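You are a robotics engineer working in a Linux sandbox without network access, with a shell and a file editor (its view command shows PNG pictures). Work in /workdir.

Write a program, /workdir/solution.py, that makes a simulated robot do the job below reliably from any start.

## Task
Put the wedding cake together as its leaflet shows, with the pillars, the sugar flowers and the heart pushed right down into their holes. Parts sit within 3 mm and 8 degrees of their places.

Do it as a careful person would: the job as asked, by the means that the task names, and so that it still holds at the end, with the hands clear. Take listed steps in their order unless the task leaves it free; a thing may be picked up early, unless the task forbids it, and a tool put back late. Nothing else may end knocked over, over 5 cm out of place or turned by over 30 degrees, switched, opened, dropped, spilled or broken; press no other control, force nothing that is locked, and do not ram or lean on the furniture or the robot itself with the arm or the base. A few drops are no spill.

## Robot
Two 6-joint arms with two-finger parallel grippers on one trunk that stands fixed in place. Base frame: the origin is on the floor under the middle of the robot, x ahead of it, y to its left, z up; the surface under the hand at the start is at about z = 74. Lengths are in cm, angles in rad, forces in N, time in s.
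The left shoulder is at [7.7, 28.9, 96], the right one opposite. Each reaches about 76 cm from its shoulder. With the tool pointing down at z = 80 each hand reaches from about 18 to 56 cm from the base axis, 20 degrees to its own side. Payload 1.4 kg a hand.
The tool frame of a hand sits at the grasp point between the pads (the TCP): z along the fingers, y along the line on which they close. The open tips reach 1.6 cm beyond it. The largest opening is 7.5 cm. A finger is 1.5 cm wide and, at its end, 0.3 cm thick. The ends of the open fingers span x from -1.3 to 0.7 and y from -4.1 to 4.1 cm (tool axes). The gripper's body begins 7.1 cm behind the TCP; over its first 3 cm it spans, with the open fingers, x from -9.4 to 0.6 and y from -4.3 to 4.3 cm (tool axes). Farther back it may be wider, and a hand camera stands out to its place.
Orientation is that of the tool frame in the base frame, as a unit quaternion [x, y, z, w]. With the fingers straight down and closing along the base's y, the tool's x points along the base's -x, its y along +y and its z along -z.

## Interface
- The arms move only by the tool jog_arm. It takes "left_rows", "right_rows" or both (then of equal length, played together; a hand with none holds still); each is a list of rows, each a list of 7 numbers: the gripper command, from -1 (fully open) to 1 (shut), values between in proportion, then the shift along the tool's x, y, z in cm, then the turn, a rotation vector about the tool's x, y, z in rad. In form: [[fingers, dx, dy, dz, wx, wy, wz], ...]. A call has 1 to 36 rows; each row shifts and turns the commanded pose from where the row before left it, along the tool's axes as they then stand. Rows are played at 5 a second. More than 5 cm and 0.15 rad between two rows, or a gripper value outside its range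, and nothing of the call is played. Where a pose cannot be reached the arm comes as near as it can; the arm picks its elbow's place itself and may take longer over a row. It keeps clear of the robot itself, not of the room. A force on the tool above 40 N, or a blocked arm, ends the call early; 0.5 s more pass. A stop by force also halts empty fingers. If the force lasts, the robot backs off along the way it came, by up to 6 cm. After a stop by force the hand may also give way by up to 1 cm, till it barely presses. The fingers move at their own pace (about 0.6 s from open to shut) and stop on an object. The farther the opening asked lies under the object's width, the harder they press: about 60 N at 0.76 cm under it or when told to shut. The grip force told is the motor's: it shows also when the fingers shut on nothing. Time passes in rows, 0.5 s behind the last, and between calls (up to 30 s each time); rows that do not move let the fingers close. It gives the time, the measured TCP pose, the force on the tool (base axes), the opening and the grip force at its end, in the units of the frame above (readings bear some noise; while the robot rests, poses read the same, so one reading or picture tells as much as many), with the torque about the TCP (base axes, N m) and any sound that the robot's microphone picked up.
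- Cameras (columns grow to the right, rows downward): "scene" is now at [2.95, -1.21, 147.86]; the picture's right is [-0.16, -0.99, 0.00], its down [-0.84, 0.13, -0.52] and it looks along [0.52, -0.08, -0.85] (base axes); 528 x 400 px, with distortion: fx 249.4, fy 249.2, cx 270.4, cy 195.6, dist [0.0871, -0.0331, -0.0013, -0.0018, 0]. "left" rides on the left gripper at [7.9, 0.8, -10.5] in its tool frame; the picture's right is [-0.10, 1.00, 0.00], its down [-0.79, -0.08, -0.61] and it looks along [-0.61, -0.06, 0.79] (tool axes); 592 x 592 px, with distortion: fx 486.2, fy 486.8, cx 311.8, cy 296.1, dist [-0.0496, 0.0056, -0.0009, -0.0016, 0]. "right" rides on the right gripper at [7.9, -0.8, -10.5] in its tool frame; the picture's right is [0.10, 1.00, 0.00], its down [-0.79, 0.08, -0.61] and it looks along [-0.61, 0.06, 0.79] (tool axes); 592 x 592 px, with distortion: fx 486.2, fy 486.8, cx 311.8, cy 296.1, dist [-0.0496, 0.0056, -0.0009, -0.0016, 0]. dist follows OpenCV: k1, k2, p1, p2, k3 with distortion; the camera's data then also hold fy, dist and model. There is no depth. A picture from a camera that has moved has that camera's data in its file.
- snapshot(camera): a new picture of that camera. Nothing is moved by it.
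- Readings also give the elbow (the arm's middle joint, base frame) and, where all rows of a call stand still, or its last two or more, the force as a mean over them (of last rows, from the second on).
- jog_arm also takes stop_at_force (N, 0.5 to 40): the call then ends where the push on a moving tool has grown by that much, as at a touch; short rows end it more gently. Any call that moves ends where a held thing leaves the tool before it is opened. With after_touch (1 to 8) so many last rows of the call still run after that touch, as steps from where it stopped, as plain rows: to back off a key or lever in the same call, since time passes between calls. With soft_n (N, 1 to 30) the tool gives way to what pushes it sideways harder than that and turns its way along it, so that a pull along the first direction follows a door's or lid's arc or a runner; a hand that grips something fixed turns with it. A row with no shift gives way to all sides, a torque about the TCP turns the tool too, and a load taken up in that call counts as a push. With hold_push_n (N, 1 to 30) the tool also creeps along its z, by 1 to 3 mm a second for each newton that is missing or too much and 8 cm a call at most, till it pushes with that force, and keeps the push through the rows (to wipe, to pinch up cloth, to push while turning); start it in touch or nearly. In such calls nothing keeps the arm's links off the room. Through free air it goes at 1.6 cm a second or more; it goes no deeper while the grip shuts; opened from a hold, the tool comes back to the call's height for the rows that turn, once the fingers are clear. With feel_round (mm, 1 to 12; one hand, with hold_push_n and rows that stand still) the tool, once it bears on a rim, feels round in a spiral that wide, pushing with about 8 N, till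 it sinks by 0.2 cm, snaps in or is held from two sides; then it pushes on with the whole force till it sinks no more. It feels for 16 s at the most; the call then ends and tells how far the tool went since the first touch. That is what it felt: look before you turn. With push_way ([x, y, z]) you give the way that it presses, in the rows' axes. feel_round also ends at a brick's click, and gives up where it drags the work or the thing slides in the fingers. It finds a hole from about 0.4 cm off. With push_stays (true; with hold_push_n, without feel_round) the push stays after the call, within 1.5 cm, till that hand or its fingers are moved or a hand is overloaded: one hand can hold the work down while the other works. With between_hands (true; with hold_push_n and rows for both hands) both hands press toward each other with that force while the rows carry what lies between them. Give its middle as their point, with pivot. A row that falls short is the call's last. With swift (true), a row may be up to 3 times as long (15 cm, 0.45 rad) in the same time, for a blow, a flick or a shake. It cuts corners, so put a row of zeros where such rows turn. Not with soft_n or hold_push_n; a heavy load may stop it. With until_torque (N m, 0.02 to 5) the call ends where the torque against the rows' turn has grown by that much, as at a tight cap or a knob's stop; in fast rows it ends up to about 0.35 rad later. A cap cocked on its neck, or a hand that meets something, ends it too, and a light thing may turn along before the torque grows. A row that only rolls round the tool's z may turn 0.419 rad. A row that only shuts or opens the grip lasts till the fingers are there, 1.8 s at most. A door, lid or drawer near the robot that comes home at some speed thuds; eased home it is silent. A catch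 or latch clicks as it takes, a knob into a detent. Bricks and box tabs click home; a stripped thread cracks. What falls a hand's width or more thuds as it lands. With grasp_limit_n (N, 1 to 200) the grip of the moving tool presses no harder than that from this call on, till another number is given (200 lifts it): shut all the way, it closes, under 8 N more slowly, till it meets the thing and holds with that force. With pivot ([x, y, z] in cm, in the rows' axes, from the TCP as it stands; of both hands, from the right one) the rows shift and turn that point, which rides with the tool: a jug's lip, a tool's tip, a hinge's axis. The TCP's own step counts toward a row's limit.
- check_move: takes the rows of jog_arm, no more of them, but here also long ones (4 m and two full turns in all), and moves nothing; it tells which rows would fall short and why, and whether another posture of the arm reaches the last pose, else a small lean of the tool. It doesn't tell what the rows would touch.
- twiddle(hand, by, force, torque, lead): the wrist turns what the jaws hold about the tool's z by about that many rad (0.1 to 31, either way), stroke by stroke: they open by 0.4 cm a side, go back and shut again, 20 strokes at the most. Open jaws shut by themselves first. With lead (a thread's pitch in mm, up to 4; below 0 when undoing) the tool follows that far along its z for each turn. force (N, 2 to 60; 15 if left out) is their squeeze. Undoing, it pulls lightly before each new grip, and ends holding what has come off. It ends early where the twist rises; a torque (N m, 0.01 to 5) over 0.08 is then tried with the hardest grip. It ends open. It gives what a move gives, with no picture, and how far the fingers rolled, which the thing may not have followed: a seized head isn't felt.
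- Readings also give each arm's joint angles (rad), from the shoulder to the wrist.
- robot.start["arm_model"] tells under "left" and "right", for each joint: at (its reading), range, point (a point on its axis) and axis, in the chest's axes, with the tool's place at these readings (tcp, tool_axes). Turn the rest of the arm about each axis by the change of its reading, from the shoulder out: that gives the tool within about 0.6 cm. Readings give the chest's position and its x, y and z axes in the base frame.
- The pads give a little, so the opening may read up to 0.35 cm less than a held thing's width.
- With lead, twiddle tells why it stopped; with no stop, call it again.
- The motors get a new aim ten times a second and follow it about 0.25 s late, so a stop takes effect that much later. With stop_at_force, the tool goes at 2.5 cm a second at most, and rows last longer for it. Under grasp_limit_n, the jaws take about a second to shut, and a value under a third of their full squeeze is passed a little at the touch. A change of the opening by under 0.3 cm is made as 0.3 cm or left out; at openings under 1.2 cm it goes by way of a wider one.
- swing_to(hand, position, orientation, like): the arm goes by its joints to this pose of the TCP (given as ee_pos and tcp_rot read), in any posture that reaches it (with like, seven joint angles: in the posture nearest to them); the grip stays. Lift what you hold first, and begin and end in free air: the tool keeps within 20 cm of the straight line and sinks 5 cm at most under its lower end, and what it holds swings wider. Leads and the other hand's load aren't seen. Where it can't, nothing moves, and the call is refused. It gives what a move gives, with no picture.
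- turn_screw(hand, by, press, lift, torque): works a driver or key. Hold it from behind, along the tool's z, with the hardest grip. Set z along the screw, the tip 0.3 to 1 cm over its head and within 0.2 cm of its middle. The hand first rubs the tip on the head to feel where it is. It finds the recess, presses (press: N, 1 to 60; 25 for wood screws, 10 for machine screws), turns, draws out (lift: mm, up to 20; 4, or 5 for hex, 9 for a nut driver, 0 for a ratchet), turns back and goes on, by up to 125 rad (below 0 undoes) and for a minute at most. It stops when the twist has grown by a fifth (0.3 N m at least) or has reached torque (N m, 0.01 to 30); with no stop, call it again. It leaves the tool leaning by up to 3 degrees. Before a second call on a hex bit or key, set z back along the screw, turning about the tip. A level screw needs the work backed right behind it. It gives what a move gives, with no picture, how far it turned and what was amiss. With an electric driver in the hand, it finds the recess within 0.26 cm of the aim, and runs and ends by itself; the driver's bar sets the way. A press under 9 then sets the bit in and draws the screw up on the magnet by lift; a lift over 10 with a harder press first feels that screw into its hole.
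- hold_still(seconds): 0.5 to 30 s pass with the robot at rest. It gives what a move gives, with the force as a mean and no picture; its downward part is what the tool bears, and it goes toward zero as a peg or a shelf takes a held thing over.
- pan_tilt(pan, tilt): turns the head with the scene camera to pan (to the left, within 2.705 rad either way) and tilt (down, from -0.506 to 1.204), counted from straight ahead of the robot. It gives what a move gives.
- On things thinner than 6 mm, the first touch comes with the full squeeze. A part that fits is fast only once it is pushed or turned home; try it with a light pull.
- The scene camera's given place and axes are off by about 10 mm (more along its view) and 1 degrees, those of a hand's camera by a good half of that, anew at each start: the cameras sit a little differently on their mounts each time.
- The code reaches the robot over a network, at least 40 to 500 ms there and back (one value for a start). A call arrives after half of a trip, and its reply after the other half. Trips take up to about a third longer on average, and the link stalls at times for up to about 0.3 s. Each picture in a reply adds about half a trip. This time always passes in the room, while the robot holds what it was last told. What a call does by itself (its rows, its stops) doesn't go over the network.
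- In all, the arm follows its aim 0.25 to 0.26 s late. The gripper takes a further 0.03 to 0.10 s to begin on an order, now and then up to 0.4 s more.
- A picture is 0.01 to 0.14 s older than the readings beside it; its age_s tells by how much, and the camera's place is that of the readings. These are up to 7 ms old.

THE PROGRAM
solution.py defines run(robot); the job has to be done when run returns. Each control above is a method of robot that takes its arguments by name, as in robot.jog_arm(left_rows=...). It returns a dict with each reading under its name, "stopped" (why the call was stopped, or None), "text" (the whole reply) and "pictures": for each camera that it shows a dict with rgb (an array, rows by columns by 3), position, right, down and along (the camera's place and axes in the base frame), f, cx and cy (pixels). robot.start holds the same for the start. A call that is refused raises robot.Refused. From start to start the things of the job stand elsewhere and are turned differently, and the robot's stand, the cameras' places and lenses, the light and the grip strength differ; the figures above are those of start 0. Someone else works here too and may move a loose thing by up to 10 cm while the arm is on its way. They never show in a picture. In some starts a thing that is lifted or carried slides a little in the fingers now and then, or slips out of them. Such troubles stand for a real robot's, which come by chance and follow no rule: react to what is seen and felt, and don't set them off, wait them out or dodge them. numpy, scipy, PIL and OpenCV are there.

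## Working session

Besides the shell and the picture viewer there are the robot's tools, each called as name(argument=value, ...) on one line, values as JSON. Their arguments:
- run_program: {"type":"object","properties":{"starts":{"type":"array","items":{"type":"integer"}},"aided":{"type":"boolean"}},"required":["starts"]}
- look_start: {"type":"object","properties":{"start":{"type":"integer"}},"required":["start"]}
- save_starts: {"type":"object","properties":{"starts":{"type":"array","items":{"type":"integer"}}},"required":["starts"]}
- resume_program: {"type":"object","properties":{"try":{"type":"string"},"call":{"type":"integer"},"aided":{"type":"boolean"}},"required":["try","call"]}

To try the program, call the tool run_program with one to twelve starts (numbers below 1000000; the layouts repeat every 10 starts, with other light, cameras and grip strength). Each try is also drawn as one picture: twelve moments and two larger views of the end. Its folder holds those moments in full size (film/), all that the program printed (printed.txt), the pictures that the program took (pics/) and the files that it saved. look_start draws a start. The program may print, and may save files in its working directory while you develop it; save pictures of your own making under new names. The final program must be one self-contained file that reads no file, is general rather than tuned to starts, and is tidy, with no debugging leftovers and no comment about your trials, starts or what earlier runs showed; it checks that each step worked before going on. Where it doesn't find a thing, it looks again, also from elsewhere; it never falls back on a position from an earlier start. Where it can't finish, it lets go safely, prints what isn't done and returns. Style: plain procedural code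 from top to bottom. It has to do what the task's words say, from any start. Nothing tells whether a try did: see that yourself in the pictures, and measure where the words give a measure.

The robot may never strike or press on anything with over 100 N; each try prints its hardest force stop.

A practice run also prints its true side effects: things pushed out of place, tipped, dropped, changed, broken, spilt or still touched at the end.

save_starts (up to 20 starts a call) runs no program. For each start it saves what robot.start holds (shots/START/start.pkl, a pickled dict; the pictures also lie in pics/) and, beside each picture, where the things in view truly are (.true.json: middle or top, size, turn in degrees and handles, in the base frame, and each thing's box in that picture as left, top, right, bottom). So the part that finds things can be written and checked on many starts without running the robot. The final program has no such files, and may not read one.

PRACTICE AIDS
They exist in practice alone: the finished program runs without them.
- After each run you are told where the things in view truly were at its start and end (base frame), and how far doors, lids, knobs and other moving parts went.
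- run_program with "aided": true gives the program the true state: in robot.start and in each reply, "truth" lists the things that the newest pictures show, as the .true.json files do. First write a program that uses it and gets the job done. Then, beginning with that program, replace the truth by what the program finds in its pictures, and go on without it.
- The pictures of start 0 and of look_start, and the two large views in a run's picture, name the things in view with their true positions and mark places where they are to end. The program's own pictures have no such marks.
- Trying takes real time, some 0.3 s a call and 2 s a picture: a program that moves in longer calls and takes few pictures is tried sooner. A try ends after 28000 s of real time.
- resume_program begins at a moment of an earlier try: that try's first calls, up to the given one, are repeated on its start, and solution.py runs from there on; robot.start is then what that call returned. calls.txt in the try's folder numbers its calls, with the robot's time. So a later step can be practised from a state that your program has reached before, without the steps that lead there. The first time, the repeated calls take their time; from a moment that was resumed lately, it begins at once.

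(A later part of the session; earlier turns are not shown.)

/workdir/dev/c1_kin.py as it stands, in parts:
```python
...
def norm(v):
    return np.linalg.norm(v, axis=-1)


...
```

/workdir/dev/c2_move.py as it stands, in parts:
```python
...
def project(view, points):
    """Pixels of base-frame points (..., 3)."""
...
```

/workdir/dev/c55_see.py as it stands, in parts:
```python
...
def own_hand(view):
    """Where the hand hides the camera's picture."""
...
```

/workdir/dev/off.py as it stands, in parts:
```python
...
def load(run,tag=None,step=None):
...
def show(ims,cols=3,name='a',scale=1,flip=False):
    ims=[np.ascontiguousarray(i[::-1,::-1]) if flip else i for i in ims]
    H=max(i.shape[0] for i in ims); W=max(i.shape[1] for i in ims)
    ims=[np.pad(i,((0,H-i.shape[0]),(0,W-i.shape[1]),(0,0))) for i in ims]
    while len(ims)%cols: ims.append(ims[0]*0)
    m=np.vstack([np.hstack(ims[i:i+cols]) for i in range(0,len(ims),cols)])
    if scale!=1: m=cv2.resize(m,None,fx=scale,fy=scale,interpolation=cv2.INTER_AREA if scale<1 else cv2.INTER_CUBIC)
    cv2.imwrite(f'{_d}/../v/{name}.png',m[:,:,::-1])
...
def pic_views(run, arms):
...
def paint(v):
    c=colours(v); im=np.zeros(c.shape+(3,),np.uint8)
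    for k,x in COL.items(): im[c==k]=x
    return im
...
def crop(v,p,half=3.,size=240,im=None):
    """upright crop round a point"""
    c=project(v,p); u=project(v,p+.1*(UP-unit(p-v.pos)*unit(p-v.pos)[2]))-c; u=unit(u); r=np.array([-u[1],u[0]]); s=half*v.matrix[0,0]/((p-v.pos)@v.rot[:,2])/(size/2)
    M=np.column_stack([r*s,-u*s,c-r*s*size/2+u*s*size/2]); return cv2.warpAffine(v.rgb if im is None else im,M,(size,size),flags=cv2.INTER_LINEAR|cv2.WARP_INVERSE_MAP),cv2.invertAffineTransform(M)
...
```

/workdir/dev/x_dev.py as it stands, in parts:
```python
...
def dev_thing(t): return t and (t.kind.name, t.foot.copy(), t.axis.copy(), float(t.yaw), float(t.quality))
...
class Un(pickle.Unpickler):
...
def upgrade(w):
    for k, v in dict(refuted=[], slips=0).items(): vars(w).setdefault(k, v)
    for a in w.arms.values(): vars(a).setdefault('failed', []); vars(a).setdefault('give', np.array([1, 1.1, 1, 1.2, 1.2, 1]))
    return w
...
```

```bash
cd /workdir; cat runs/06[3-9]_*/log.txt runs/07*/log.txt | grep -E '^  pinch [01]' | grep -v hangs | awk '{split($2,a,"/"); if (a[2]>11 && a[1]>0.5) print}' | sort -t/ -k2 -n | cut -c9-70 | column -c 200 | head -40; sed -n '/^def scan/,/^def follow_cake/p' dev/c6_start.py | head -50; dev/o <<'E'
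w=Record(**Un(open('runs/072_start96/w12.pkl','rb')).load()[0]); upgrade(w)
print(w.fixtures['block'],w.fixtures['leaflet'][0],[dev_thing(t) for t in w.refuted])
V=pic_views('072_start96',w.arms); p=np.array([47.8,-36.3,75.3]); ims=[]
for v in V:
    u=project(v,p)
    if np.abs(u-296).max()<280 and (p-v.pos)@v.rot[:,2]>5 and norm(p-v.pos)<48 and not own_hand(v)[int(u[1]),int(u[0])]:
        v.colours=None; ims.append((crop(v,p,7,160)[0],crop(v,p,7,160,paint(v))[0]))
print(len(ims)); ims=ims[-16:]
show([i[0] for i in ims[:8]]+[i[1] for i in ims[:8]]+[i[0] for i in ims[8:]]+[i[1] for i in ims[8:]],8)
E
```

```text
def scan(world, places, distance):
    views = [look_down(world, (x, y, TABLE_Z + 2), distance) for x, y in places]
    return [view for view in views if view]


def sweep(world, xs, ys, distance):
    """Pictures of the table on both sides of the cake, row by row."""
    return scan(world, [world.cake[:2] + [x, side * y] for side in (-1, 1) for row, y in enumerate(ys)
                        for x in xs[::(-1) ** row]], distance)


def survey(world):
    """Find the table's extent, the fixtures and the parts."""
    views = sweep(world, (-13, 5), (9, 22, 36, 48), 38)
    find_fixtures(world, views)
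    views += sweep(world, (-16, -3, 9), (15, 31, 47), 32)
    grid = grid_around(*world.cake[:2], 25, 62)
    world.table = cv2.convexHull(np.float32(grid[cv2.blur(top_view(views, grid, TABLE_Z, GREEN), (7, 7)) > 0.7][:, :2]))
    del world.fixtures["unknown"]
    find_parts(world, views, grid)


def find_again(world, kind, near=None):
    """Search for missing parts of a kind: round the place where one was last seen, then all over the table."""
    on_cake = (CAKE_TOP + 1.2, MIDDLE_TOP + 1.2)
    say('  FIND AGAIN', kind.name, near, missing(world, kind))  #D
    if near is not None and missing(world, kind):
        places = np.maximum(near[:2] + ring(7, (45, 135, 225, 315))[:, :2], [22, -99])
        find_parts(world, scan(world, places, 32), grid_around(*near[:2], 16, 16), on_cake)
    if missing(world, kind):
        shift = world.random.uniform(-3, 3)
        views = sweep(world, np.array([-16, -3, 10]) + shift, np.array([5, 17, 29, 41, 53]) + shift, 32)
        find_parts(world, views, grid_around(*world.cake[:2], 25, 62), on_cake, 0.3 if loose(world, kind) else 0.14)
[(np.float64(38.76561342767634), np.float64(-22.74810224431721), np.float64(0.060000000000001386), 8.5, 10.5, 0, 77.2)] (np.float64(70.56561342767625), np.float64(15.251897755682654), np.float64(-1.6653345369377348e-16), 10, 22.3, 0, 77) [('rose', array([56.15, 29.4 , 73.98]), array([0., 0., 1.]), 0.0, 0.18236632431349686), ('rose', array([60.49,  7.99, 74.66]), array([0., 0., 1.]), 0.0, 0.26146435192755635)]
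45bash: column: command not found
```

View /workdir/v/a.png

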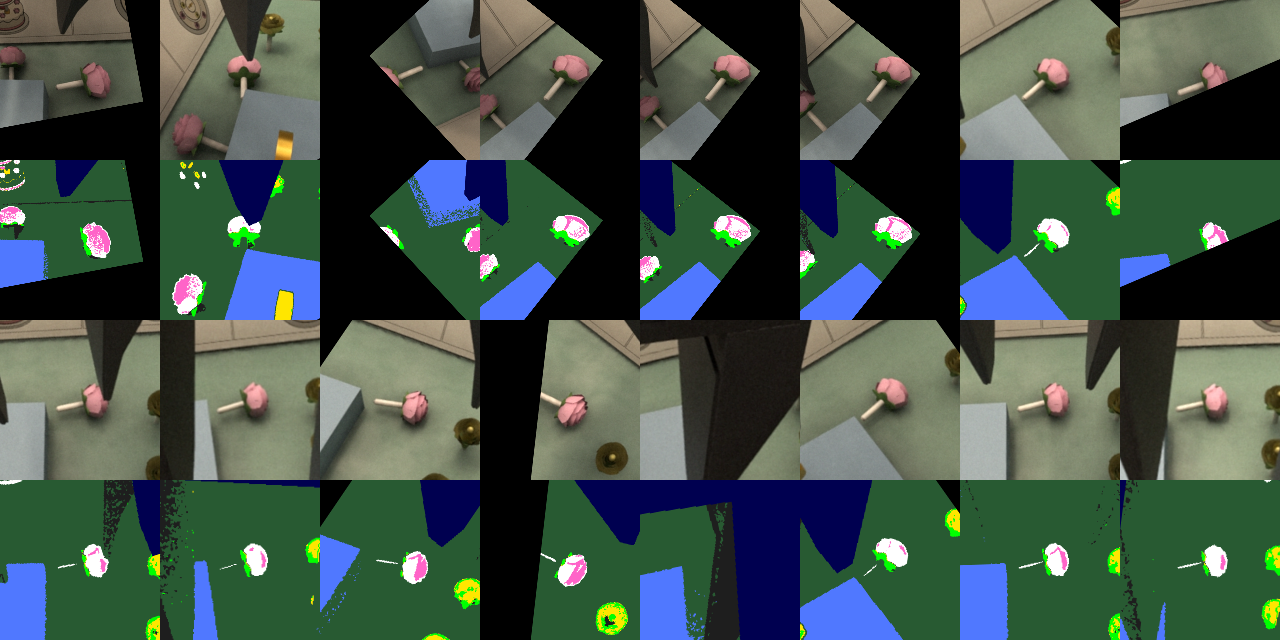

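```bash
cd /workdir/dev; wc -l c*_*.py; grep -n "table_colour" c*_*.py; cat c55_see.py
```

```text
   102 c15_parts.py
   158 c1_kin.py
   218 c2_move.py
   119 c3_cal.py
   195 c4_plan.py
   283 c55_see.py
   119 c5_grasp.py
   161 c6_start.py
   216 c7_aim.py
   367 c85_seat.py
   277 c8_fetch.py
    63 c9_run.py
  2278 total
c55_see.py:22:def table_colour(views, cake):
c55_see.py:31:        logs = np.log(cv2.GaussianBlur(view.rgb, (0, 0), 0.7) + np.float32(4)) - np.float32(view.arm.table_colour)
c6_start.py:51:        arm.tips, arm.table_colour = find_fingertips(views), table_colour(views, world.cake)


# ---------------------------------------------------------------- seeing the parts

# Each colour as log(red / green) and log(blue / green), counted from the table's own.
PALETTE = np.array([(GREEN, 0, 0), (BLUE, 0, 0.2), (LEAF, -0.13, -0.45), (WHITE, 0.13, 0.04), (WHITE, 0.21, -0.01),
                    (WOOD, 0.28, -0.15), (WOOD, 0.38, -0.28), (YELLOW, 0.11, -0.3), (YELLOW, 0.25, -0.55),
                    (YELLOW, 0.5, -0.9), (PINK, 0.47, 0.12), (PINK, 0.68, 0.28), (RED, 1.2, 0.15)], np.float32)


def own_hand(view):
    """Where the hand hides the camera's picture."""
    mask = np.zeros(view.rgb.shape[:2], np.uint8)
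    finger = np.array([(x, view.gap / 2 + y, z) for z, xs, thickness in ((1.6, (-0.8, 0.6), 0.6), (-6.2, (-6.3, 1.1), 2.2))
                       for x in xs for y in (0, thickness)])
    palm = np.array([(x, y, z) for x in (-9.4, 0.6) for y in (-7, 0, 7) for z in (-9, -6.4)])
    for points in (finger, finger * [1, -1, 1], palm):
        cv2.fillConvexPoly(mask, cv2.convexHull(np.int32(project(view, view.tool_pos + points @ view.tool_rot.T))), 1)
    return cv2.dilate(mask, np.ones((5, 5), np.uint8)) > 0


def table_colour(views, cake):
    points = np.vstack([ring(radius, np.arange(90, 225, 3.0)) for radius in (13.5, 15, 16.5)]) + [*cake[:2], TABLE_Z]
    values = np.vstack([sample(view, points[None], view.rgb * ~own_hand(view)[..., None])[0] for view in views])
    return np.median(np.log(values[values.min(1) > 20] + 4), axis=0)


def colours(view):
    """Each pixel's colour; 0 where the hand is in the way."""
    if view.colours is None:
        logs = np.log(cv2.GaussianBlur(view.rgb, (0, 0), 0.7) + np.float32(4)) - np.float32(view.arm.table_colour)
        red, green, blue = logs[..., :1], logs[..., 1:2], logs[..., 2:]
        unlike = (red - green - PALETTE[:, 1]) ** 2 + (blue - green - PALETTE[:, 2]) ** 2
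        unlike[(red[..., 0] > 0.42) | (view.rgb[..., 0] > 248), :3] = 9
        view.colours = PALETTE[unlike.argmin(-1), 0].astype(np.uint16)
        view.colours[logs.max(-1) < -1.8] = DARK
        view.colours[own_hand(view)] = 0
    return view.colours


def match(view, thing, reach=0.0):
    """Slide the thing's drawn outline over the picture: the shift across the line of sight, quality and share seen."""
    middle, frame = middle_of(thing), frame_of(thing)
    depth = (middle - view.pos) @ view.rot[:, 2]
    centre = project(view, middle)
    if depth < 6 or np.abs(centre - 296).max() > 300:
        return np.zeros(3), 0.0, 0.0
    scale = min(1.0, 4.0 * depth / view.matrix[0, 0] * (2 + 7 / thing.kind.spot[1]))
    per_cm = scale * view.matrix[0, 0] / depth
    pieces = [(colour, thing.foot + points @ frame.T) for colour, points in thing.kind.looks]
    pieces.sort(key=lambda piece: -norm(piece[1].mean(0) - view.pos))
    outlines = [scale * project(view, points) for _, points in pieces]
    rim, slack = int((0.3 + 0.12 * thing.kind.spot[1]) * per_cm) + 1, int(reach * per_cm)
    corner = np.vstack(outlines).min(0) - rim - 1
    size = np.int32(np.minimum(np.vstack(outlines).max(0) - corner + rim + 2, 500))
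    drawn = np.zeros(size[::-1], np.uint8)
    for number, outline in enumerate(outlines, 1):
        cv2.fillConvexPoly(drawn, cv2.convexHull(np.int32(8 * (outline - corner))), number, shift=3)
    seen = cv2.warpAffine(colours(view), np.column_stack([scale * np.eye(2), slack - corner]),
                          tuple(size + 2 * slack), flags=cv2.INTER_NEAREST)
    score, shown, whole = 0, 0, 1e-6
    for number, (colour, _) in enumerate(pieces, 1):
        inside = (drawn == number).astype(np.float32)
        around = cv2.dilate(inside, cv2.getStructuringElement(cv2.MORPH_ELLIPSE, (2 * rim + 1,) * 2))
        around *= drawn == 0 if (drawn[around > inside] == 0).any() else drawn != number
        if inside.any() and around.any():
            pattern = np.float32((inside / inside.sum() - around / around.sum()) * np.sqrt(inside.sum()))
            signs = np.float32(np.select([seen & colour > 0, (seen == 0) | (seen == LEAF)], [1, 0], -1))
            score += cv2.matchTemplate(signs, pattern, cv2.TM_CCORR) if slack else np.array([[(signs * pattern).sum()]])
            shown += (np.abs(pattern) * (seen[slack:slack + size[1], slack:slack + size[0]] > 0)).sum()
            whole += np.abs(pattern).sum()
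    if shown < 0.3 * whole:
        return np.zeros(3), 0.0, 0.0
    steps = np.moveaxis(np.mgrid[-slack:slack + 1, -slack:slack + 1][::-1], 0, -1)
    score = score / shown - 0.06 * (norm(steps) / max(slack, 1)) ** 2
    best = np.unravel_index(score.argmax(), score.shape)
    weight = np.maximum(score - score[best] + 0.04, 0) * (norm(steps - steps[best]) < 0.3 * per_cm)
    ray = unit(straighten(view, centre + (steps * weight[..., None]).sum((0, 1)) / weight.sum() / scale)[0] @ view.rot.T)
    return view.pos + ray * ((middle - view.pos) @ ray) - middle, float(score[best]), float(shown / whole)


def support_at(world, point, reach=0.0):
    """The height of what lies under a point, or within reach of it."""
    solids = solids_of(world, [thing for thing in world.things if thing.seated and thing.kind in TIERS])
    return max([TABLE_Z] + [solid[-1] for solid in solids if solid[-1] < point[2]
                            and distance_to([solid], point * [1, 1, 0] + (solid[-1] - 0.1) * UP) < reach])


def resting_height(world, thing):
    """Where the thing's middle is if it rests on what is under it, or stands in its holder."""
    kind, standing = thing.kind, thing.axis[2] > 0.95
    support = support_at(world, middle_of(thing) + 0.5 * UP, 0.55 * kind.spot[1] * (standing and kind in FLOWERS))
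    if standing:
        sunk = {PILLAR.name: 2.9, COLLAR.name: 0, TOP_TIER.name: 0, MIDDLE_TIER.name: -5.0}.get(kind.name, kind.depth)
        return support + kind.middle - sunk * (support > 76.5)
    points = np.vstack([points for _, points in kind.looks]) - kind.middle * UP
    return support - (points @ frame_of(thing)[2]).min()


def centre_on(world, thing, views, reach, trust):
    """Shift the thing to where the views show it. `trust` is how much its resting height counts against a view."""
    shifts, qualities, shares = map(np.array, zip(*[match(view, thing, reach) for view in views]))
    weights = shares ** 2 * np.maximum(qualities, 0) ** 3
    rise = resting_height(world, thing) - middle_of(thing)[2]
    rays = unit([middle_of(thing) - view.pos for view in views])
    across = np.eye(3) - rays[:, :, None] * rays[:, None, :]
    level = np.outer(UP, UP) * trust * (weights.max() + 1e-3) / (1 + (rise / 0.8) ** 4)
    move = np.zeros(3)
    for _ in range(3):
        fair = weights / (1 + (norm(apply(across, shifts - move)) / 0.5) ** 2)
        move = np.linalg.solve((fair[:, None, None] * across).sum(0) + level + 1e-3 * np.eye(3), fair @ shifts + level @ UP * rise)
    thing.foot = thing.foot + move
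    doubts = np.minimum(norm(apply(across, shifts - move)) ** 2, 1) * 0.3
    weights = shares ** 2 * np.maximum(qualities, 0.25)
    thing.quality = weights @ (qualities - doubts) / (weights.sum() + 0.1)
    return shares > 0


def posed(thing, axis, yaw):
    """The thing turned about its middle."""
    return make_thing(thing.kind, middle_of(thing) - thing.kind.middle * unit(axis), axis, yaw)


def agreement(thing, views, shifts):
    """How well the thing fits the views as it is, each view with its own small error."""
    fits = np.array([match(view, make_thing(thing.kind, thing.foot + shift, thing.axis, thing.yaw))[1:]
                     for view, shift in zip(views, shifts)])
    weights = fits[:, 1] ** 2 * (np.maximum(fits[:, 0], 0) + 0.2)
    return weights @ fits[:, 0] / (weights.sum() + 0.15)


def stem_axis(thing, views):
    """The axis with which a fallen part's stem best covers a pale streak, or a pair of edges, beside its head in all the views."""
    tilts = [90] if thing.kind is HEART else np.arange(57, 181, 3.0)
    tilts, headings = (a.ravel() for a in np.meshgrid(np.radians(tilts), np.radians(np.arange(0, 360, 4.0))))
    axes, total = leaning(headings, np.pi - tilts)[:, :, 2], 0
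    for view in views:
        middle = middle_of(thing) + match(view, thing, 0.5)[0]
        ray = unit(middle - view.pos)
        points = middle + axes[:, None] * (np.array([-0.6, 0.1, 0.4, 0.7, 1.0, 1.3, 1.6]) - thing.kind.middle)[:, None]
        pixels = project(view, points)
        side = project(view, points[:, 3] + unit(np.cross(axes, ray))) - pixels[:, 3]
        across = np.float32(pixels[:, :, None] + np.arange(-0.5, 0.51, 0.1)[:, None] * side[:, None, None]).reshape(len(axes), -1, 2)
        pale = cv2.GaussianBlur(np.float32(colours(view) & (WHITE | WOOD | YELLOW * (thing.kind is HEART)) > 0), (0, 0), 2.0)
        grey = np.log(cv2.GaussianBlur(np.float32(view.rgb[..., 0]), (0, 0), 0.8) + 10)
        pale, grey = (cv2.remap(picture, across, None, cv2.INTER_LINEAR).reshape(len(axes), 7, 11) for picture in (pale, grey))
        streak = np.maximum(pale[..., 5] - np.maximum(pale[..., 0], pale[..., 10]), 0)
        edges = np.abs(grey[..., 2:] - grey[..., :-2]).clip(0, 0.2) / 0.2
        edged = np.minimum(edges[..., :4], edges[..., 5:])
        edged = edged[np.arange(len(axes)), :, edged[:, 1:].sum(1).argmax(1)]
        hidden = (axes @ ray < 0)[:, None] & (norm(np.cross(points - middle, ray)) < thing.kind.spot[1])
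        total += np.where(hidden, 0.5, streak + edged) @ [-2.5, 1, 1, 1, 1, 1, 1]
    return unit(np.maximum(total - 0.93 * total.max(), 0) * (axes @ axes[total.argmax()] > 0.95) @ axes + 1e-6 * axes[total.argmax()])


def turn_to_fit(thing, views):
    """The fallen or standing part turned to the direction in which it best fits the views."""
    standing = thing.axis[2] > 0.9
    if not standing and thing.kind.edge is STEM:
        axis = stem_axis(thing, views)
        thing = posed(thing, axis, np.arctan2(axis[1], axis[0]))
    if thing.kind is HEART or thing.kind is PILLAR and not standing:
        rough = HEADINGS[:18 if standing else 36:2] if standing or thing.kind is PILLAR else [0]
        for turns in (rough, (0, -0.2, 0.2), (0, -0.1, 0.1), (0, -0.05, 0.05)):
            shifts = [match(view, thing, 0.5)[0] for view in views]
            thing = max((posed(thing, turn(2, angle) @ thing.axis, thing.yaw + angle) for angle in turns),
                        key=lambda trial: agreement(trial, views, shifts))
    return thing


def fit_thing(world, rough, views, reach):
    """The pose, near this one, in which the part best fits the views."""
    kind, best = rough.kind, rough
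    views = [view for view, shown in zip(views, centre_on(world, rough, views, reach, 0.05)) if shown]
    if rough.quality < 0.08:
        return rough
    views = sorted(views, key=lambda view: -np.prod(match(view, rough, 0.6)[1:]))[:5]
    ray, rough.quality = middle_of(rough) - views[0].pos, 0.0
    for axis, doubt in ((UP, 0.0), *kind.fallen):
        thing = posed(rough, axis, 0.0)
        rise = resting_height(world, thing) - middle_of(thing)[2]
        if abs(rise) > 2.6:
            continue
        thing.foot += ray * rise / ray[2]
        centre_on(world, thing, views, 0.9, 2.0)
        for _ in range(2 if kind.edge is STEM and axis[2] < 0.9 else 1):
            thing = turn_to_fit(thing, views)
            centre_on(world, thing, views, 0.6, 2.0)
        thing.quality -= doubt
        best = max(best, thing, key=lambda thing: thing.quality)
    return best


def top_view(views, grid, z, colour):
    """The share of the views that show this colour at each grid point on the level z."""
    hits, count = 0, 0.6
    for view in views:
        points = grid + z * UP
        pixels = np.float32(project(view, points))
        seen = cv2.remap(colours(view), pixels[..., 0], pixels[..., 1], cv2.INTER_NEAREST)
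        weight = (seen > 0) * np.maximum(unit(view.pos - points)[..., 2], 0) ** 2
        hits, count = hits + weight * (seen & colour > 0), count + weight
    return np.float32(hits / count)


def grid_around(x, y, length, width):
    """Points 0.4 apart; rows run along x and columns along y."""
    xs, ys = np.meshgrid(np.arange(x - length, x + length, 0.4), np.arange(y - width, y + width, 0.4), indexing="ij")
    return np.stack([xs, ys, 0 * xs], -1)


def stands_out(picture, length, width, rounding, rim, yaw=0.0):
    """How much more of the picture lies in a rounded box than in a rim around it, at each grid point."""
    half = 0.4 * np.ceil((np.hypot(length, width) + rounding + rim) / 0.4)
    beside = distance_to([(0, 0, yaw, length, width, rounding, 999)], grid_around(0, 0, half + 0.2, half + 0.2) + [0.2, 0.2, 200])
    inside, around = beside < 0, (beside > 0.3) & (beside < rim)
    return cv2.filter2D(picture, -1, np.float32(inside / inside.sum() - around / around.sum()), borderType=cv2.BORDER_CONSTANT)


def find_box(picture, grid, length, width, yaws):
    """The x, y and yaw of the box with these half sides that stands out best in a top view."""
    scores = np.array([stands_out(picture, length, width, 0, 2.5, yaw) for yaw in yaws])
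    best, row, column = np.unravel_index(scores.argmax(), scores.shape)
    return (*grid[row, column, :2], yaws[best])


def find_fixtures(world, views):
    """The flower block, the pillar rack and the leaflet, which leans back from its foot."""
    grid = grid_around(*world.cake[:2], 25, 62)
    for name, colour, length, width, top in (("block", BLUE, 8.5, 10.5, 77.2), ("rack", WOOD, 9.0, 3.0, 77.4)):
        picture = np.minimum(top_view(views, grid, TABLE_Z, colour), top_view(views, grid, top, colour))
        world.fixtures[name] = [(*find_box(picture, grid, length, width, np.arange(-1.56, 1.57, 0.06)), length, width, 0, top)]
    paper = top_view(views, grid, TABLE_Z, WHITE | WOOD) - top_view(views, grid, TABLE_Z, GREEN | BLUE)
    paper[norm(grid[..., :2] - world.cake[:2]) < 13] = -0.5
    x, y, yaw = find_box(paper[50:-8], grid[50:], 3.0, 21.0, np.arange(-0.36, 0.37, 0.04))
    world.fixtures["leaflet"] = [(x + (back + 7) * np.cos(yaw), y + (back + 7) * np.sin(yaw), yaw, 10, 22.3, 0, top)
                                 for back, top in ((0, 77), (1.4, 80), (2.9, 84), (4.8, 89), (7.3, 95), (10, 102))]
    world.fixtures["unknown"] = [(45, 0, 0, 30, 70, 0, 87)]


def overlap(a, b):
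    """Whether two things would take the same room."""
    reach = [thing.kind.spot[1] for thing in (a, b)]
    offset = middle_of(a) - middle_of(b)
    return norm(offset[:2]) < 0.75 * sum(reach) and abs(offset[2]) < 1.5 + sum(reach)


def missing(world, kind):
    return kind.count - sum(thing.kind is kind for thing in world.things)


def find_parts(world, views, grid, on_cake=(), least=0.3):
    """Add the missing parts that the views show within the grid, on the table and at these levels on the cake."""
    if not views:
        return
    fixtures = solids_of(world, [thing for thing in world.things if thing.seated])
    on_table = cv2.blur(top_view(views, grid, TABLE_Z, GREEN | BLUE), (25, 25)) > 0.12
    found = []
    for kind in KINDS:
        if not missing(world, kind):
            continue
        colour, radius, levels = kind.spot
        levels += () if colour & WHITE else on_cake
        scores = np.array([stands_out(top_view(views, grid, z, colour), 0, 0, radius, 1 + radius / 4)
                           * (norm(grid[..., :2] - world.cake[:2]) < 10 if z in on_cake else on_table)
                           * (distance_to(fixtures, grid + z * UP) > 0) for z in levels])
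        guesses = []
        if kind is PILLAR:
            x, y, yaw = world.fixtures["rack"][0][:3]
            guesses = [np.array([x + slot * np.cos(yaw), y + slot * np.sin(yaw), levels[-1]]) for slot in (-6, 0, 6)]
        while len(guesses) < missing(world, kind) + 3 + 4 * (colour & YELLOW > 0) and scores.max() > 0.12:
            level, row, column = np.unravel_index(scores.argmax(), scores.shape)
            scores[:, norm(grid - grid[row, column]) < 1.6 * radius + 0.3] = 0
            guesses.append(grid[row, column] + levels[level] * UP)
        for middle in guesses:
            thing = make_thing(kind, middle - kind.middle * UP)
            if not any(overlap(thing, other) for other in world.things):
                found.append(fit_thing(world, thing, views, 1.2))
    for thing in sorted(found, key=lambda thing: -thing.quality):
        others = world.things + world.refuted * int(thing.quality < 0.3)
        if thing.quality > least and missing(world, thing.kind) and not any(overlap(thing, other) for other in others):
            world.things.append(thing)
    say('  candidates', [(t.kind.name, middle_of(t), float(t.quality)) for t in found if t.quality > .2 and not any(t is o for o in world.things)])  #D
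```

```bash
cd /workdir/dev; cat c6_start.py; cat x_dev.py; cat o
```

```text
# ---------------------------------------------------------------- getting ready

def cake_in(view):
    """The bottom tier's x, y and yaw from its three holes for the pillars; None if it doesn't show."""
    _, places, widths = holes_on_level(view, CAKE_TOP)
    for trio in combinations(places[np.abs(np.log(widths / 1.7)) < 0.3], 3):
        cubes = ((trio - np.mean(trio, 0)) @ [1, 1j, 0] / 4.6) ** 3
        if np.abs(cubes - cubes.mean()).max() < 0.45 and 0.6 < abs(cubes.mean()) < 1.6:
            return np.array([*np.mean(trio, 0)[:2], np.angle(cubes.mean()) / 3])
    return None


def look_down(world, target, distance):
    """A picture of the target from as nearly above as the nearer arm can take it; None if it can't get there."""
    arm = world.arms[HANDS[int(target[1] < 0)]]
    park(world, other_arm(world, arm))
    q, rays, distances = viewpoints(world, arm, np.array(target), 0.85 * distance, 1.4 * distance, (-0.2, -0.1))
    scores = -2 * rays[:, 2] - np.abs(np.log(distances / distance)) + ease_of(q) - 0.2 * norm(q[:, 4:])
    return None if travel_to_best(world, arm, q, scores) is None else look(world, arm)


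def search_cake(world):
    for x, y in ((48, 0), (38, -1), (58, 0), (48, 20), (48, -20), (35, 25), (35, -25), (58, 25), (58, -25)):
        view = look_down(world, (x, y, CAKE_TOP), 38)
        cake = view and cake_in(view)
        if cake is not None:
            return cake
    return None


def sight_cake(world, arm, count=12):
    """Take pictures of the bottom tier from postures that differ as much as they can."""
    middle, random = np.array([*world.cake[:2], CAKE_TOP]), world.random.uniform
    facing = np.arctan2(*(middle - arm.base)[1::-1])
    rots = leaning(facing + random(-0.9, 0.9, 1500), random(-0.2, 0.8, 1500), random(-0.8, 0.8, 1500))
    rays = apply(rots @ arm.cam_rot, unit(random([-0.1, -0.25, 1], [0.1, -0.08, 1], (1500, 3))))
    q = joints_for(arm, middle - rays * random(21, 33, (1500, 1)) - rots @ arm.cam_pos, rots)
    q = q[(clearance(world, arm, q) > 2) & (joint_room(q) > 0.15) & (np.nan_to_num(q[:, 2]) > 0.4) & (rays[:, 2] < -0.55)]
    chosen, views = [0] * (len(q) > 0), []
    while 0 < len(chosen) < count:
        chosen.append(norm(q[:, None] - q[chosen]).min(1).argmax())
    while chosen:
        nearest = min(chosen, key=lambda i: norm(q[i] - arm.q))
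        chosen.remove(nearest)
        if travel(world, arm, q[nearest]):
            views.append(look(world, arm))
            add_sight(world, views[-1])
    if views:
        arm.tips, arm.table_colour = find_fingertips(views), table_colour(views, world.cake)


def set_cake(world, cake):
    """Note where the cake stands, with all that sits on it."""
    for thing in world.things:
        if thing.seated:
            thing.foot = turn(2, cake[2] - world.cake[2]) @ (thing.foot - world.cake * [1, 1, 0]) + cake * [1, 1, 0]
    world.cake, world.fixtures["cake"] = cake, [(*cake, 0, 0, 9.9, CAKE_TOP), (*cake, 0, 0, 12, 75.2)]


def open_holes(world):
    """The holes that show from above in the cake as it is now, each with its width."""
    solids = solids_of(world, [thing for thing in world.things if thing.seated])
    holes = {(*mark, seat.width) for seat in seats_of(world) for mark in seat.marks}
    return np.array([hole for hole in sorted(holes) if abs(distance_to(solids, np.array(hole[:3]))) < 0.2])


def cake_move(view, cake, holes):
    """The shift and turn of the cake that best put these holes on dark round spots, and how dark those are."""
    span = 0.08 * np.arange(-250, 251)
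    x, y = np.meshgrid(span, span, indexing="ij")
    darkness = {}
    for z, width in {tuple(hole[2:]) for hole in holes}:
        logs = np.log(sample(view, np.stack([cake[0] + x, cake[1] + y, z + 0 * x], -1)).mean(2) + 10)
        radius, quarter = (a[232:-232, 232:-232] for a in (np.hypot(x, y) / width, 2 * (x > 0) + (y > 0)))
        parts = [radius < 0.4] + [(np.abs(radius - 0.68) < 0.12) & (quarter == i) for i in range(4)]
        inside, *around = (cv2.filter2D(logs, -1, np.float32(part / part.sum())) for part in parts)
        darkness[z, width] = cv2.GaussianBlur(np.clip(np.min(around, 0) - inside, 0, 0.8), (0, 0), 1.5)
    turns = np.arange(-0.6, 0.61, 0.02)
    scores = np.zeros((len(turns), 281, 281))
    for score, angle in zip(scores, turns):
        corners = 110 + np.rint((holes[:, :2] - cake[:2]) @ turn(2, -angle)[:2, :2] / 0.08).astype(int)
        for (row, column), hole in zip(corners, holes):
            score += darkness[tuple(hole[2:])][row:row + 281, column:column + 281] / len(holes)
    scores -= 0.01 * np.hypot(x, y)[110:391, 110:391] + 0.1 * np.abs(turns)[:, None, None]
    best = np.unravel_index(scores.argmax(), scores.shape)
    return np.array([span[110 + best[1]], span[110 + best[2]], turns[best[0]]]), scores[best]


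def follow_cake(world):
    """Look whether the cake has been moved."""
    holes = open_holes(world)
    for x, y in world.cake[:2] + [(0, 0), (-7, 0), (0, 8), (0, -8)]:
        view = look_down(world, (x, y, holes[:, 2].mean()), 30)
        move, darkness = cake_move(view, world.cake, holes) if view else (None, 0)
        say('  follow cake', move, float(darkness), len(holes))  #D
        if darkness > 0.28:
            if norm(move * [1, 1, 8]) > 0.6:
                set_cake(world, world.cake + move)
            return


def get_ready(world):
    """Find the bottom tier and calibrate both arms on it. Tells whether that worked."""
    world.fixtures["unknown"] = [(45, 0, 0, 25, 70, 0, 88), (67, 0, 0, 20, 70, 0, 101)]
    for arm in world.arms.values():
        take_over(world, arm)
    for arm in world.arms.values():
        park(world, arm)
    for _ in range(3):
        world.cake = world.cake_guess = search_cake(world)
        if world.cake is None:
            continue
        world.fixtures["unknown"][1] = (world.cake[0] + 28, 0, 0, 20, 70, 0, 101)
        for arm in world.arms.values():
            arm.sights = []
            park(world, other_arm(world, arm))
            sight_cake(world, arm)
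        if min(len(arm.sights) for arm in world.arms.values()) >= 8 and calibrate(world) < 5:
            set_cake(world, world.cake)
            return True
        for arm in world.arms.values():
            set_errors(arm, 0 * ERROR_SIZE)
            take_over(world, arm)
    return False


def scan(world, places, distance):
    views = [look_down(world, (x, y, TABLE_Z + 2), distance) for x, y in places]
    return [view for view in views if view]


def sweep(world, xs, ys, distance):
    """Pictures of the table on both sides of the cake, row by row."""
    return scan(world, [world.cake[:2] + [x, side * y] for side in (-1, 1) for row, y in enumerate(ys)
                        for x in xs[::(-1) ** row]], distance)


def survey(world):
    """Find the table's extent, the fixtures and the parts."""
    views = sweep(world, (-13, 5), (9, 22, 36, 48), 38)
    find_fixtures(world, views)
    views += sweep(world, (-16, -3, 9), (15, 31, 47), 32)
    grid = grid_around(*world.cake[:2], 25, 62)
    world.table = cv2.convexHull(np.float32(grid[cv2.blur(top_view(views, grid, TABLE_Z, GREEN), (7, 7)) > 0.7][:, :2]))
    del world.fixtures["unknown"]
    find_parts(world, views, grid)


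def find_again(world, kind, near=None):
    """Search for missing parts of a kind: round the place where one was last seen, then all over the table."""
    on_cake = (CAKE_TOP + 1.2, MIDDLE_TOP + 1.2)
    say('  FIND AGAIN', kind.name, near, missing(world, kind))  #D
    if near is not None and missing(world, kind):
        places = np.maximum(near[:2] + ring(7, (45, 135, 225, 315))[:, :2], [22, -99])
        find_parts(world, scan(world, places, 32), grid_around(*near[:2], 16, 16), on_cake)
    if missing(world, kind):
        shift = world.random.uniform(-3, 3)
        views = sweep(world, np.array([-16, -3, 10]) + shift, np.array([5, 17, 29, 41, 53]) + shift, 32)
        find_parts(world, views, grid_around(*world.cake[:2], 25, 62), on_cake, 0.3 if loose(world, kind) else 0.14)


import pickle, time, io
DEV = Record(log=[], f=None, truth=None, off=np.zeros(3), n=0, keep=True, glides=[], nudges=[])
def say(*a):
    if DEV.f is None: DEV.f = open('log.txt', 'w')
    def fmt(x):
        if isinstance(x, float): return '%.2f' % x
        if isinstance(x, np.ndarray): return '[' + ' '.join(('%.2f' % v).replace('0.', '.', int(abs(v) < .995)) for v in x.ravel()) + ']'
        if isinstance(x, (tuple, list)): return '(' + ' '.join(map(fmt, x)) + ')'
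        if isinstance(x, dict): return ' '.join('%s:%s' % (k, fmt(v)) for k, v in x.items())
        return str(x)
    print(*map(fmt, a), file=DEV.f, flush=True)
NAMES = {'middle tier': 'middle cake tier', 'top tier': 'top cake tier', 'pillar': 'cake pillar', 'collar': 'pillar collar', 'rose': 'sugar rose', 'large rose': 'large sugar rose', 'rosebud': 'sugar rosebud', 'heart': 'heart topper'}
def dev_thing(t): return t and (t.kind.name, t.foot.copy(), t.axis.copy(), float(t.yaw), float(t.quality))
def dev_truth(world, thing):
    if not thing or not DEV.truth: return ''
    c = thing.foot + thing.axis * thing.kind.shape[-1][1] / 2
    L = [t for t in DEV.truth if t['name'] == NAMES[thing.kind.name]]
    if not L: return 'T?'
    t = min(L, key=lambda t: norm(np.array(t['centre']) + DEV.off - c))
    return ('T', np.array(t['centre']) + DEV.off - c, 'tilt', t.get('tilt', 0), 'yaw', t.get('yaw'))
def keep(view, tag=None, **kw):
    d = {k: v for k, v in vars(view).items() if k not in ('arm', 'rgb', 'colours')}
    if DEV.keep: pickle.dump(dict(d, hand=view.arm.name if view.arm else None, errors=view.arm.errors if view.arm else None, table=getattr(view.arm, 'table_colour', None), tag=tag, step=DEV.n, truth=DEV.truth, off=DEV.off, png=cv2.imencode('.jpg', view.rgb[..., ::-1], [1, 97, cv2.IMWRITE_JPEG_SAMPLING_FACTOR, cv2.IMWRITE_JPEG_SAMPLING_FACTOR_444])[1], **kw), open('log.pkl', 'ab'))
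    return view
def note(reply):
    return [x for x in reply['text'].split('\n') if not x.startswith(('left_', 'right_', 'chest', 'head pan', 'time_s', 'stops so far', 'left joints', 'right joints')) and x.strip()]
class Spy:
    def __init__(s, robot): s.r, s.start, s.Refused, s.calls = robot, robot.start, robot.Refused, 0
    def __getattr__(s, name):
        def call(**k):
            if s.calls > getattr(DEV, 'budget', 2600): raise RuntimeError('BUDGET')
            r = getattr(s.r, name)(**k); s.calls += 1; DEV.truth = r.get('truth') or DEV.truth
            if name != 'snapshot' and (r['stopped'] or note(r)): say('!!', name, r['time_s'], str(r['stopped'])[:90], str(note(r))[:170])
            return r
        return call
class Pk(pickle.Pickler):
    def persistent_id(s, o): return o.name if any(o is k for k in KINDS) else None
class Un(pickle.Unpickler):
    def persistent_load(s, n): return next(k for k in KINDS if k.name == n)
def checkpoint(world, n):
    d = {k: v for k, v in vars(world).items() if k not in ('robot', 'reply')}
    pickle.dump((DEV.glides, DEV.nudges), open('glides.pkl', 'wb'))
    Pk(open('w%s.pkl' % n, 'wb')).dump((d, DEV.off)); say('=== CHECKPOINT', n, 'call', world.robot.calls, 't', world.reply['time_s'], 'cpu', time.process_time())
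def resume(robot, run, n, call=0):
    d, DEV.off = Un(open('/workdir/runs/%s/w%s.pkl' % (run, n), 'rb')).load(); w = Record(robot=Spy(robot), **d); w.robot.calls = call
    for a in w.arms.values():
        if a.trail.ndim == 2: a.trail, a.droop = a.trail.mean(0), (a.trail[1] - a.trail[0]) / 2; a.stiction = a.trail * 1.1
    for t in w.things: t.squash = np.eye(3); t.grip, t.widths = t.kind.grip, t.kind.widths; t.seated = getattr(t, 'seated', None) or bool(getattr(t, 'seat', None))
    take_readings(w, robot.start); blind(w); w.seats = seats_of(w); upgrade(w); return w
def upgrade(w):
    for k, v in dict(refuted=[], slips=0).items(): vars(w).setdefault(k, v)
    for a in w.arms.values(): vars(a).setdefault('failed', []); vars(a).setdefault('give', np.array([1, 1.1, 1, 1.2, 1.2, 1]))
    return w
def blind(w):
    if 'truth' in w.robot.start and not getattr(w, 'blind', 0): w.blind = 1; w.robot.pan_tilt(pan=2.6, tilt=-.5); w.robot.snapshot(camera='scene')
def fresh(robot):
    w = Record(robot=Spy(robot), arms={h: make_arm(robot.start, h) for h in HANDS}, things=[], fixtures={}, refuted=[], slips=0, random=np.random.default_rng(0))
    take_readings(w, robot.start); say('ready', get_ready(w), w.cake, w.reply['time_s'])
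    c = [t for t in DEV.truth or [] if t['name'] == 'bottom cake tier']
    if c: DEV.off = np.array([*(w.cake[:2] - c[0]['centre'][:2]), 0])
    blind(w); survey(w)
    for t in w.things: say('  found', dev_thing(t))
    w.seats = seats_of(w); return w
def steps(w, which):
    for n in which:
        DEV.n = n; checkpoint(w, n); ok = place(w, n); say('RESULT', n, w.seats[n].kind.name, ok)
        if not ok: return
    checkpoint(w, n + 1)
    for a in w.arms.values(): a.grip = -1.; park(w, a)
def restart(robot, prefix, n):
    """the checkpoint of the run with this prefix on the same layout, for a fresh start"""
    import glob
    T = {t['name']: t['centre'] for t in robot.start['truth']}; best = None
    for d in glob.glob('/workdir/runs/%s*/w%s.pkl' % (prefix, n)):
        w = Un(open(d, 'rb')).load()[0]
        m = norm(w['cake'][:2] - T['bottom cake tier'][:2]) + sum(min(norm(t.foot[:2] - T[NAMES[k.name]][:2]) for t in w['things'] if t.kind is k) for k in TIERS if NAMES[k.name] in T and any(t.kind is k for t in w['things']))
        if best is None or m < best[0]: best = m, d
    d, DEV.off = Un(open(best[1], 'rb')).load(); w = Record(robot=Spy(robot), **d); say('restart', best)
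    for a in w.arms.values(): a.load, a.weight, a.grip = None, 0., -1.
    take_readings(w, robot.start); blind(w); upgrade(w)
    for a in w.arms.values(): take_over(w, a)
    for a in w.arms.values(): park(w, a)
    w.seats = seats_of(w); return w
#!/bin/bash
cd /workdir; rm -f v/a.png; python3 -c "exec(open('/workdir/dev/off.py').read().replace('os.path.dirname(os.path.abspath(__file__))','\"/workdir/dev\"'));import sys;exec(sys.stdin.read())"
```

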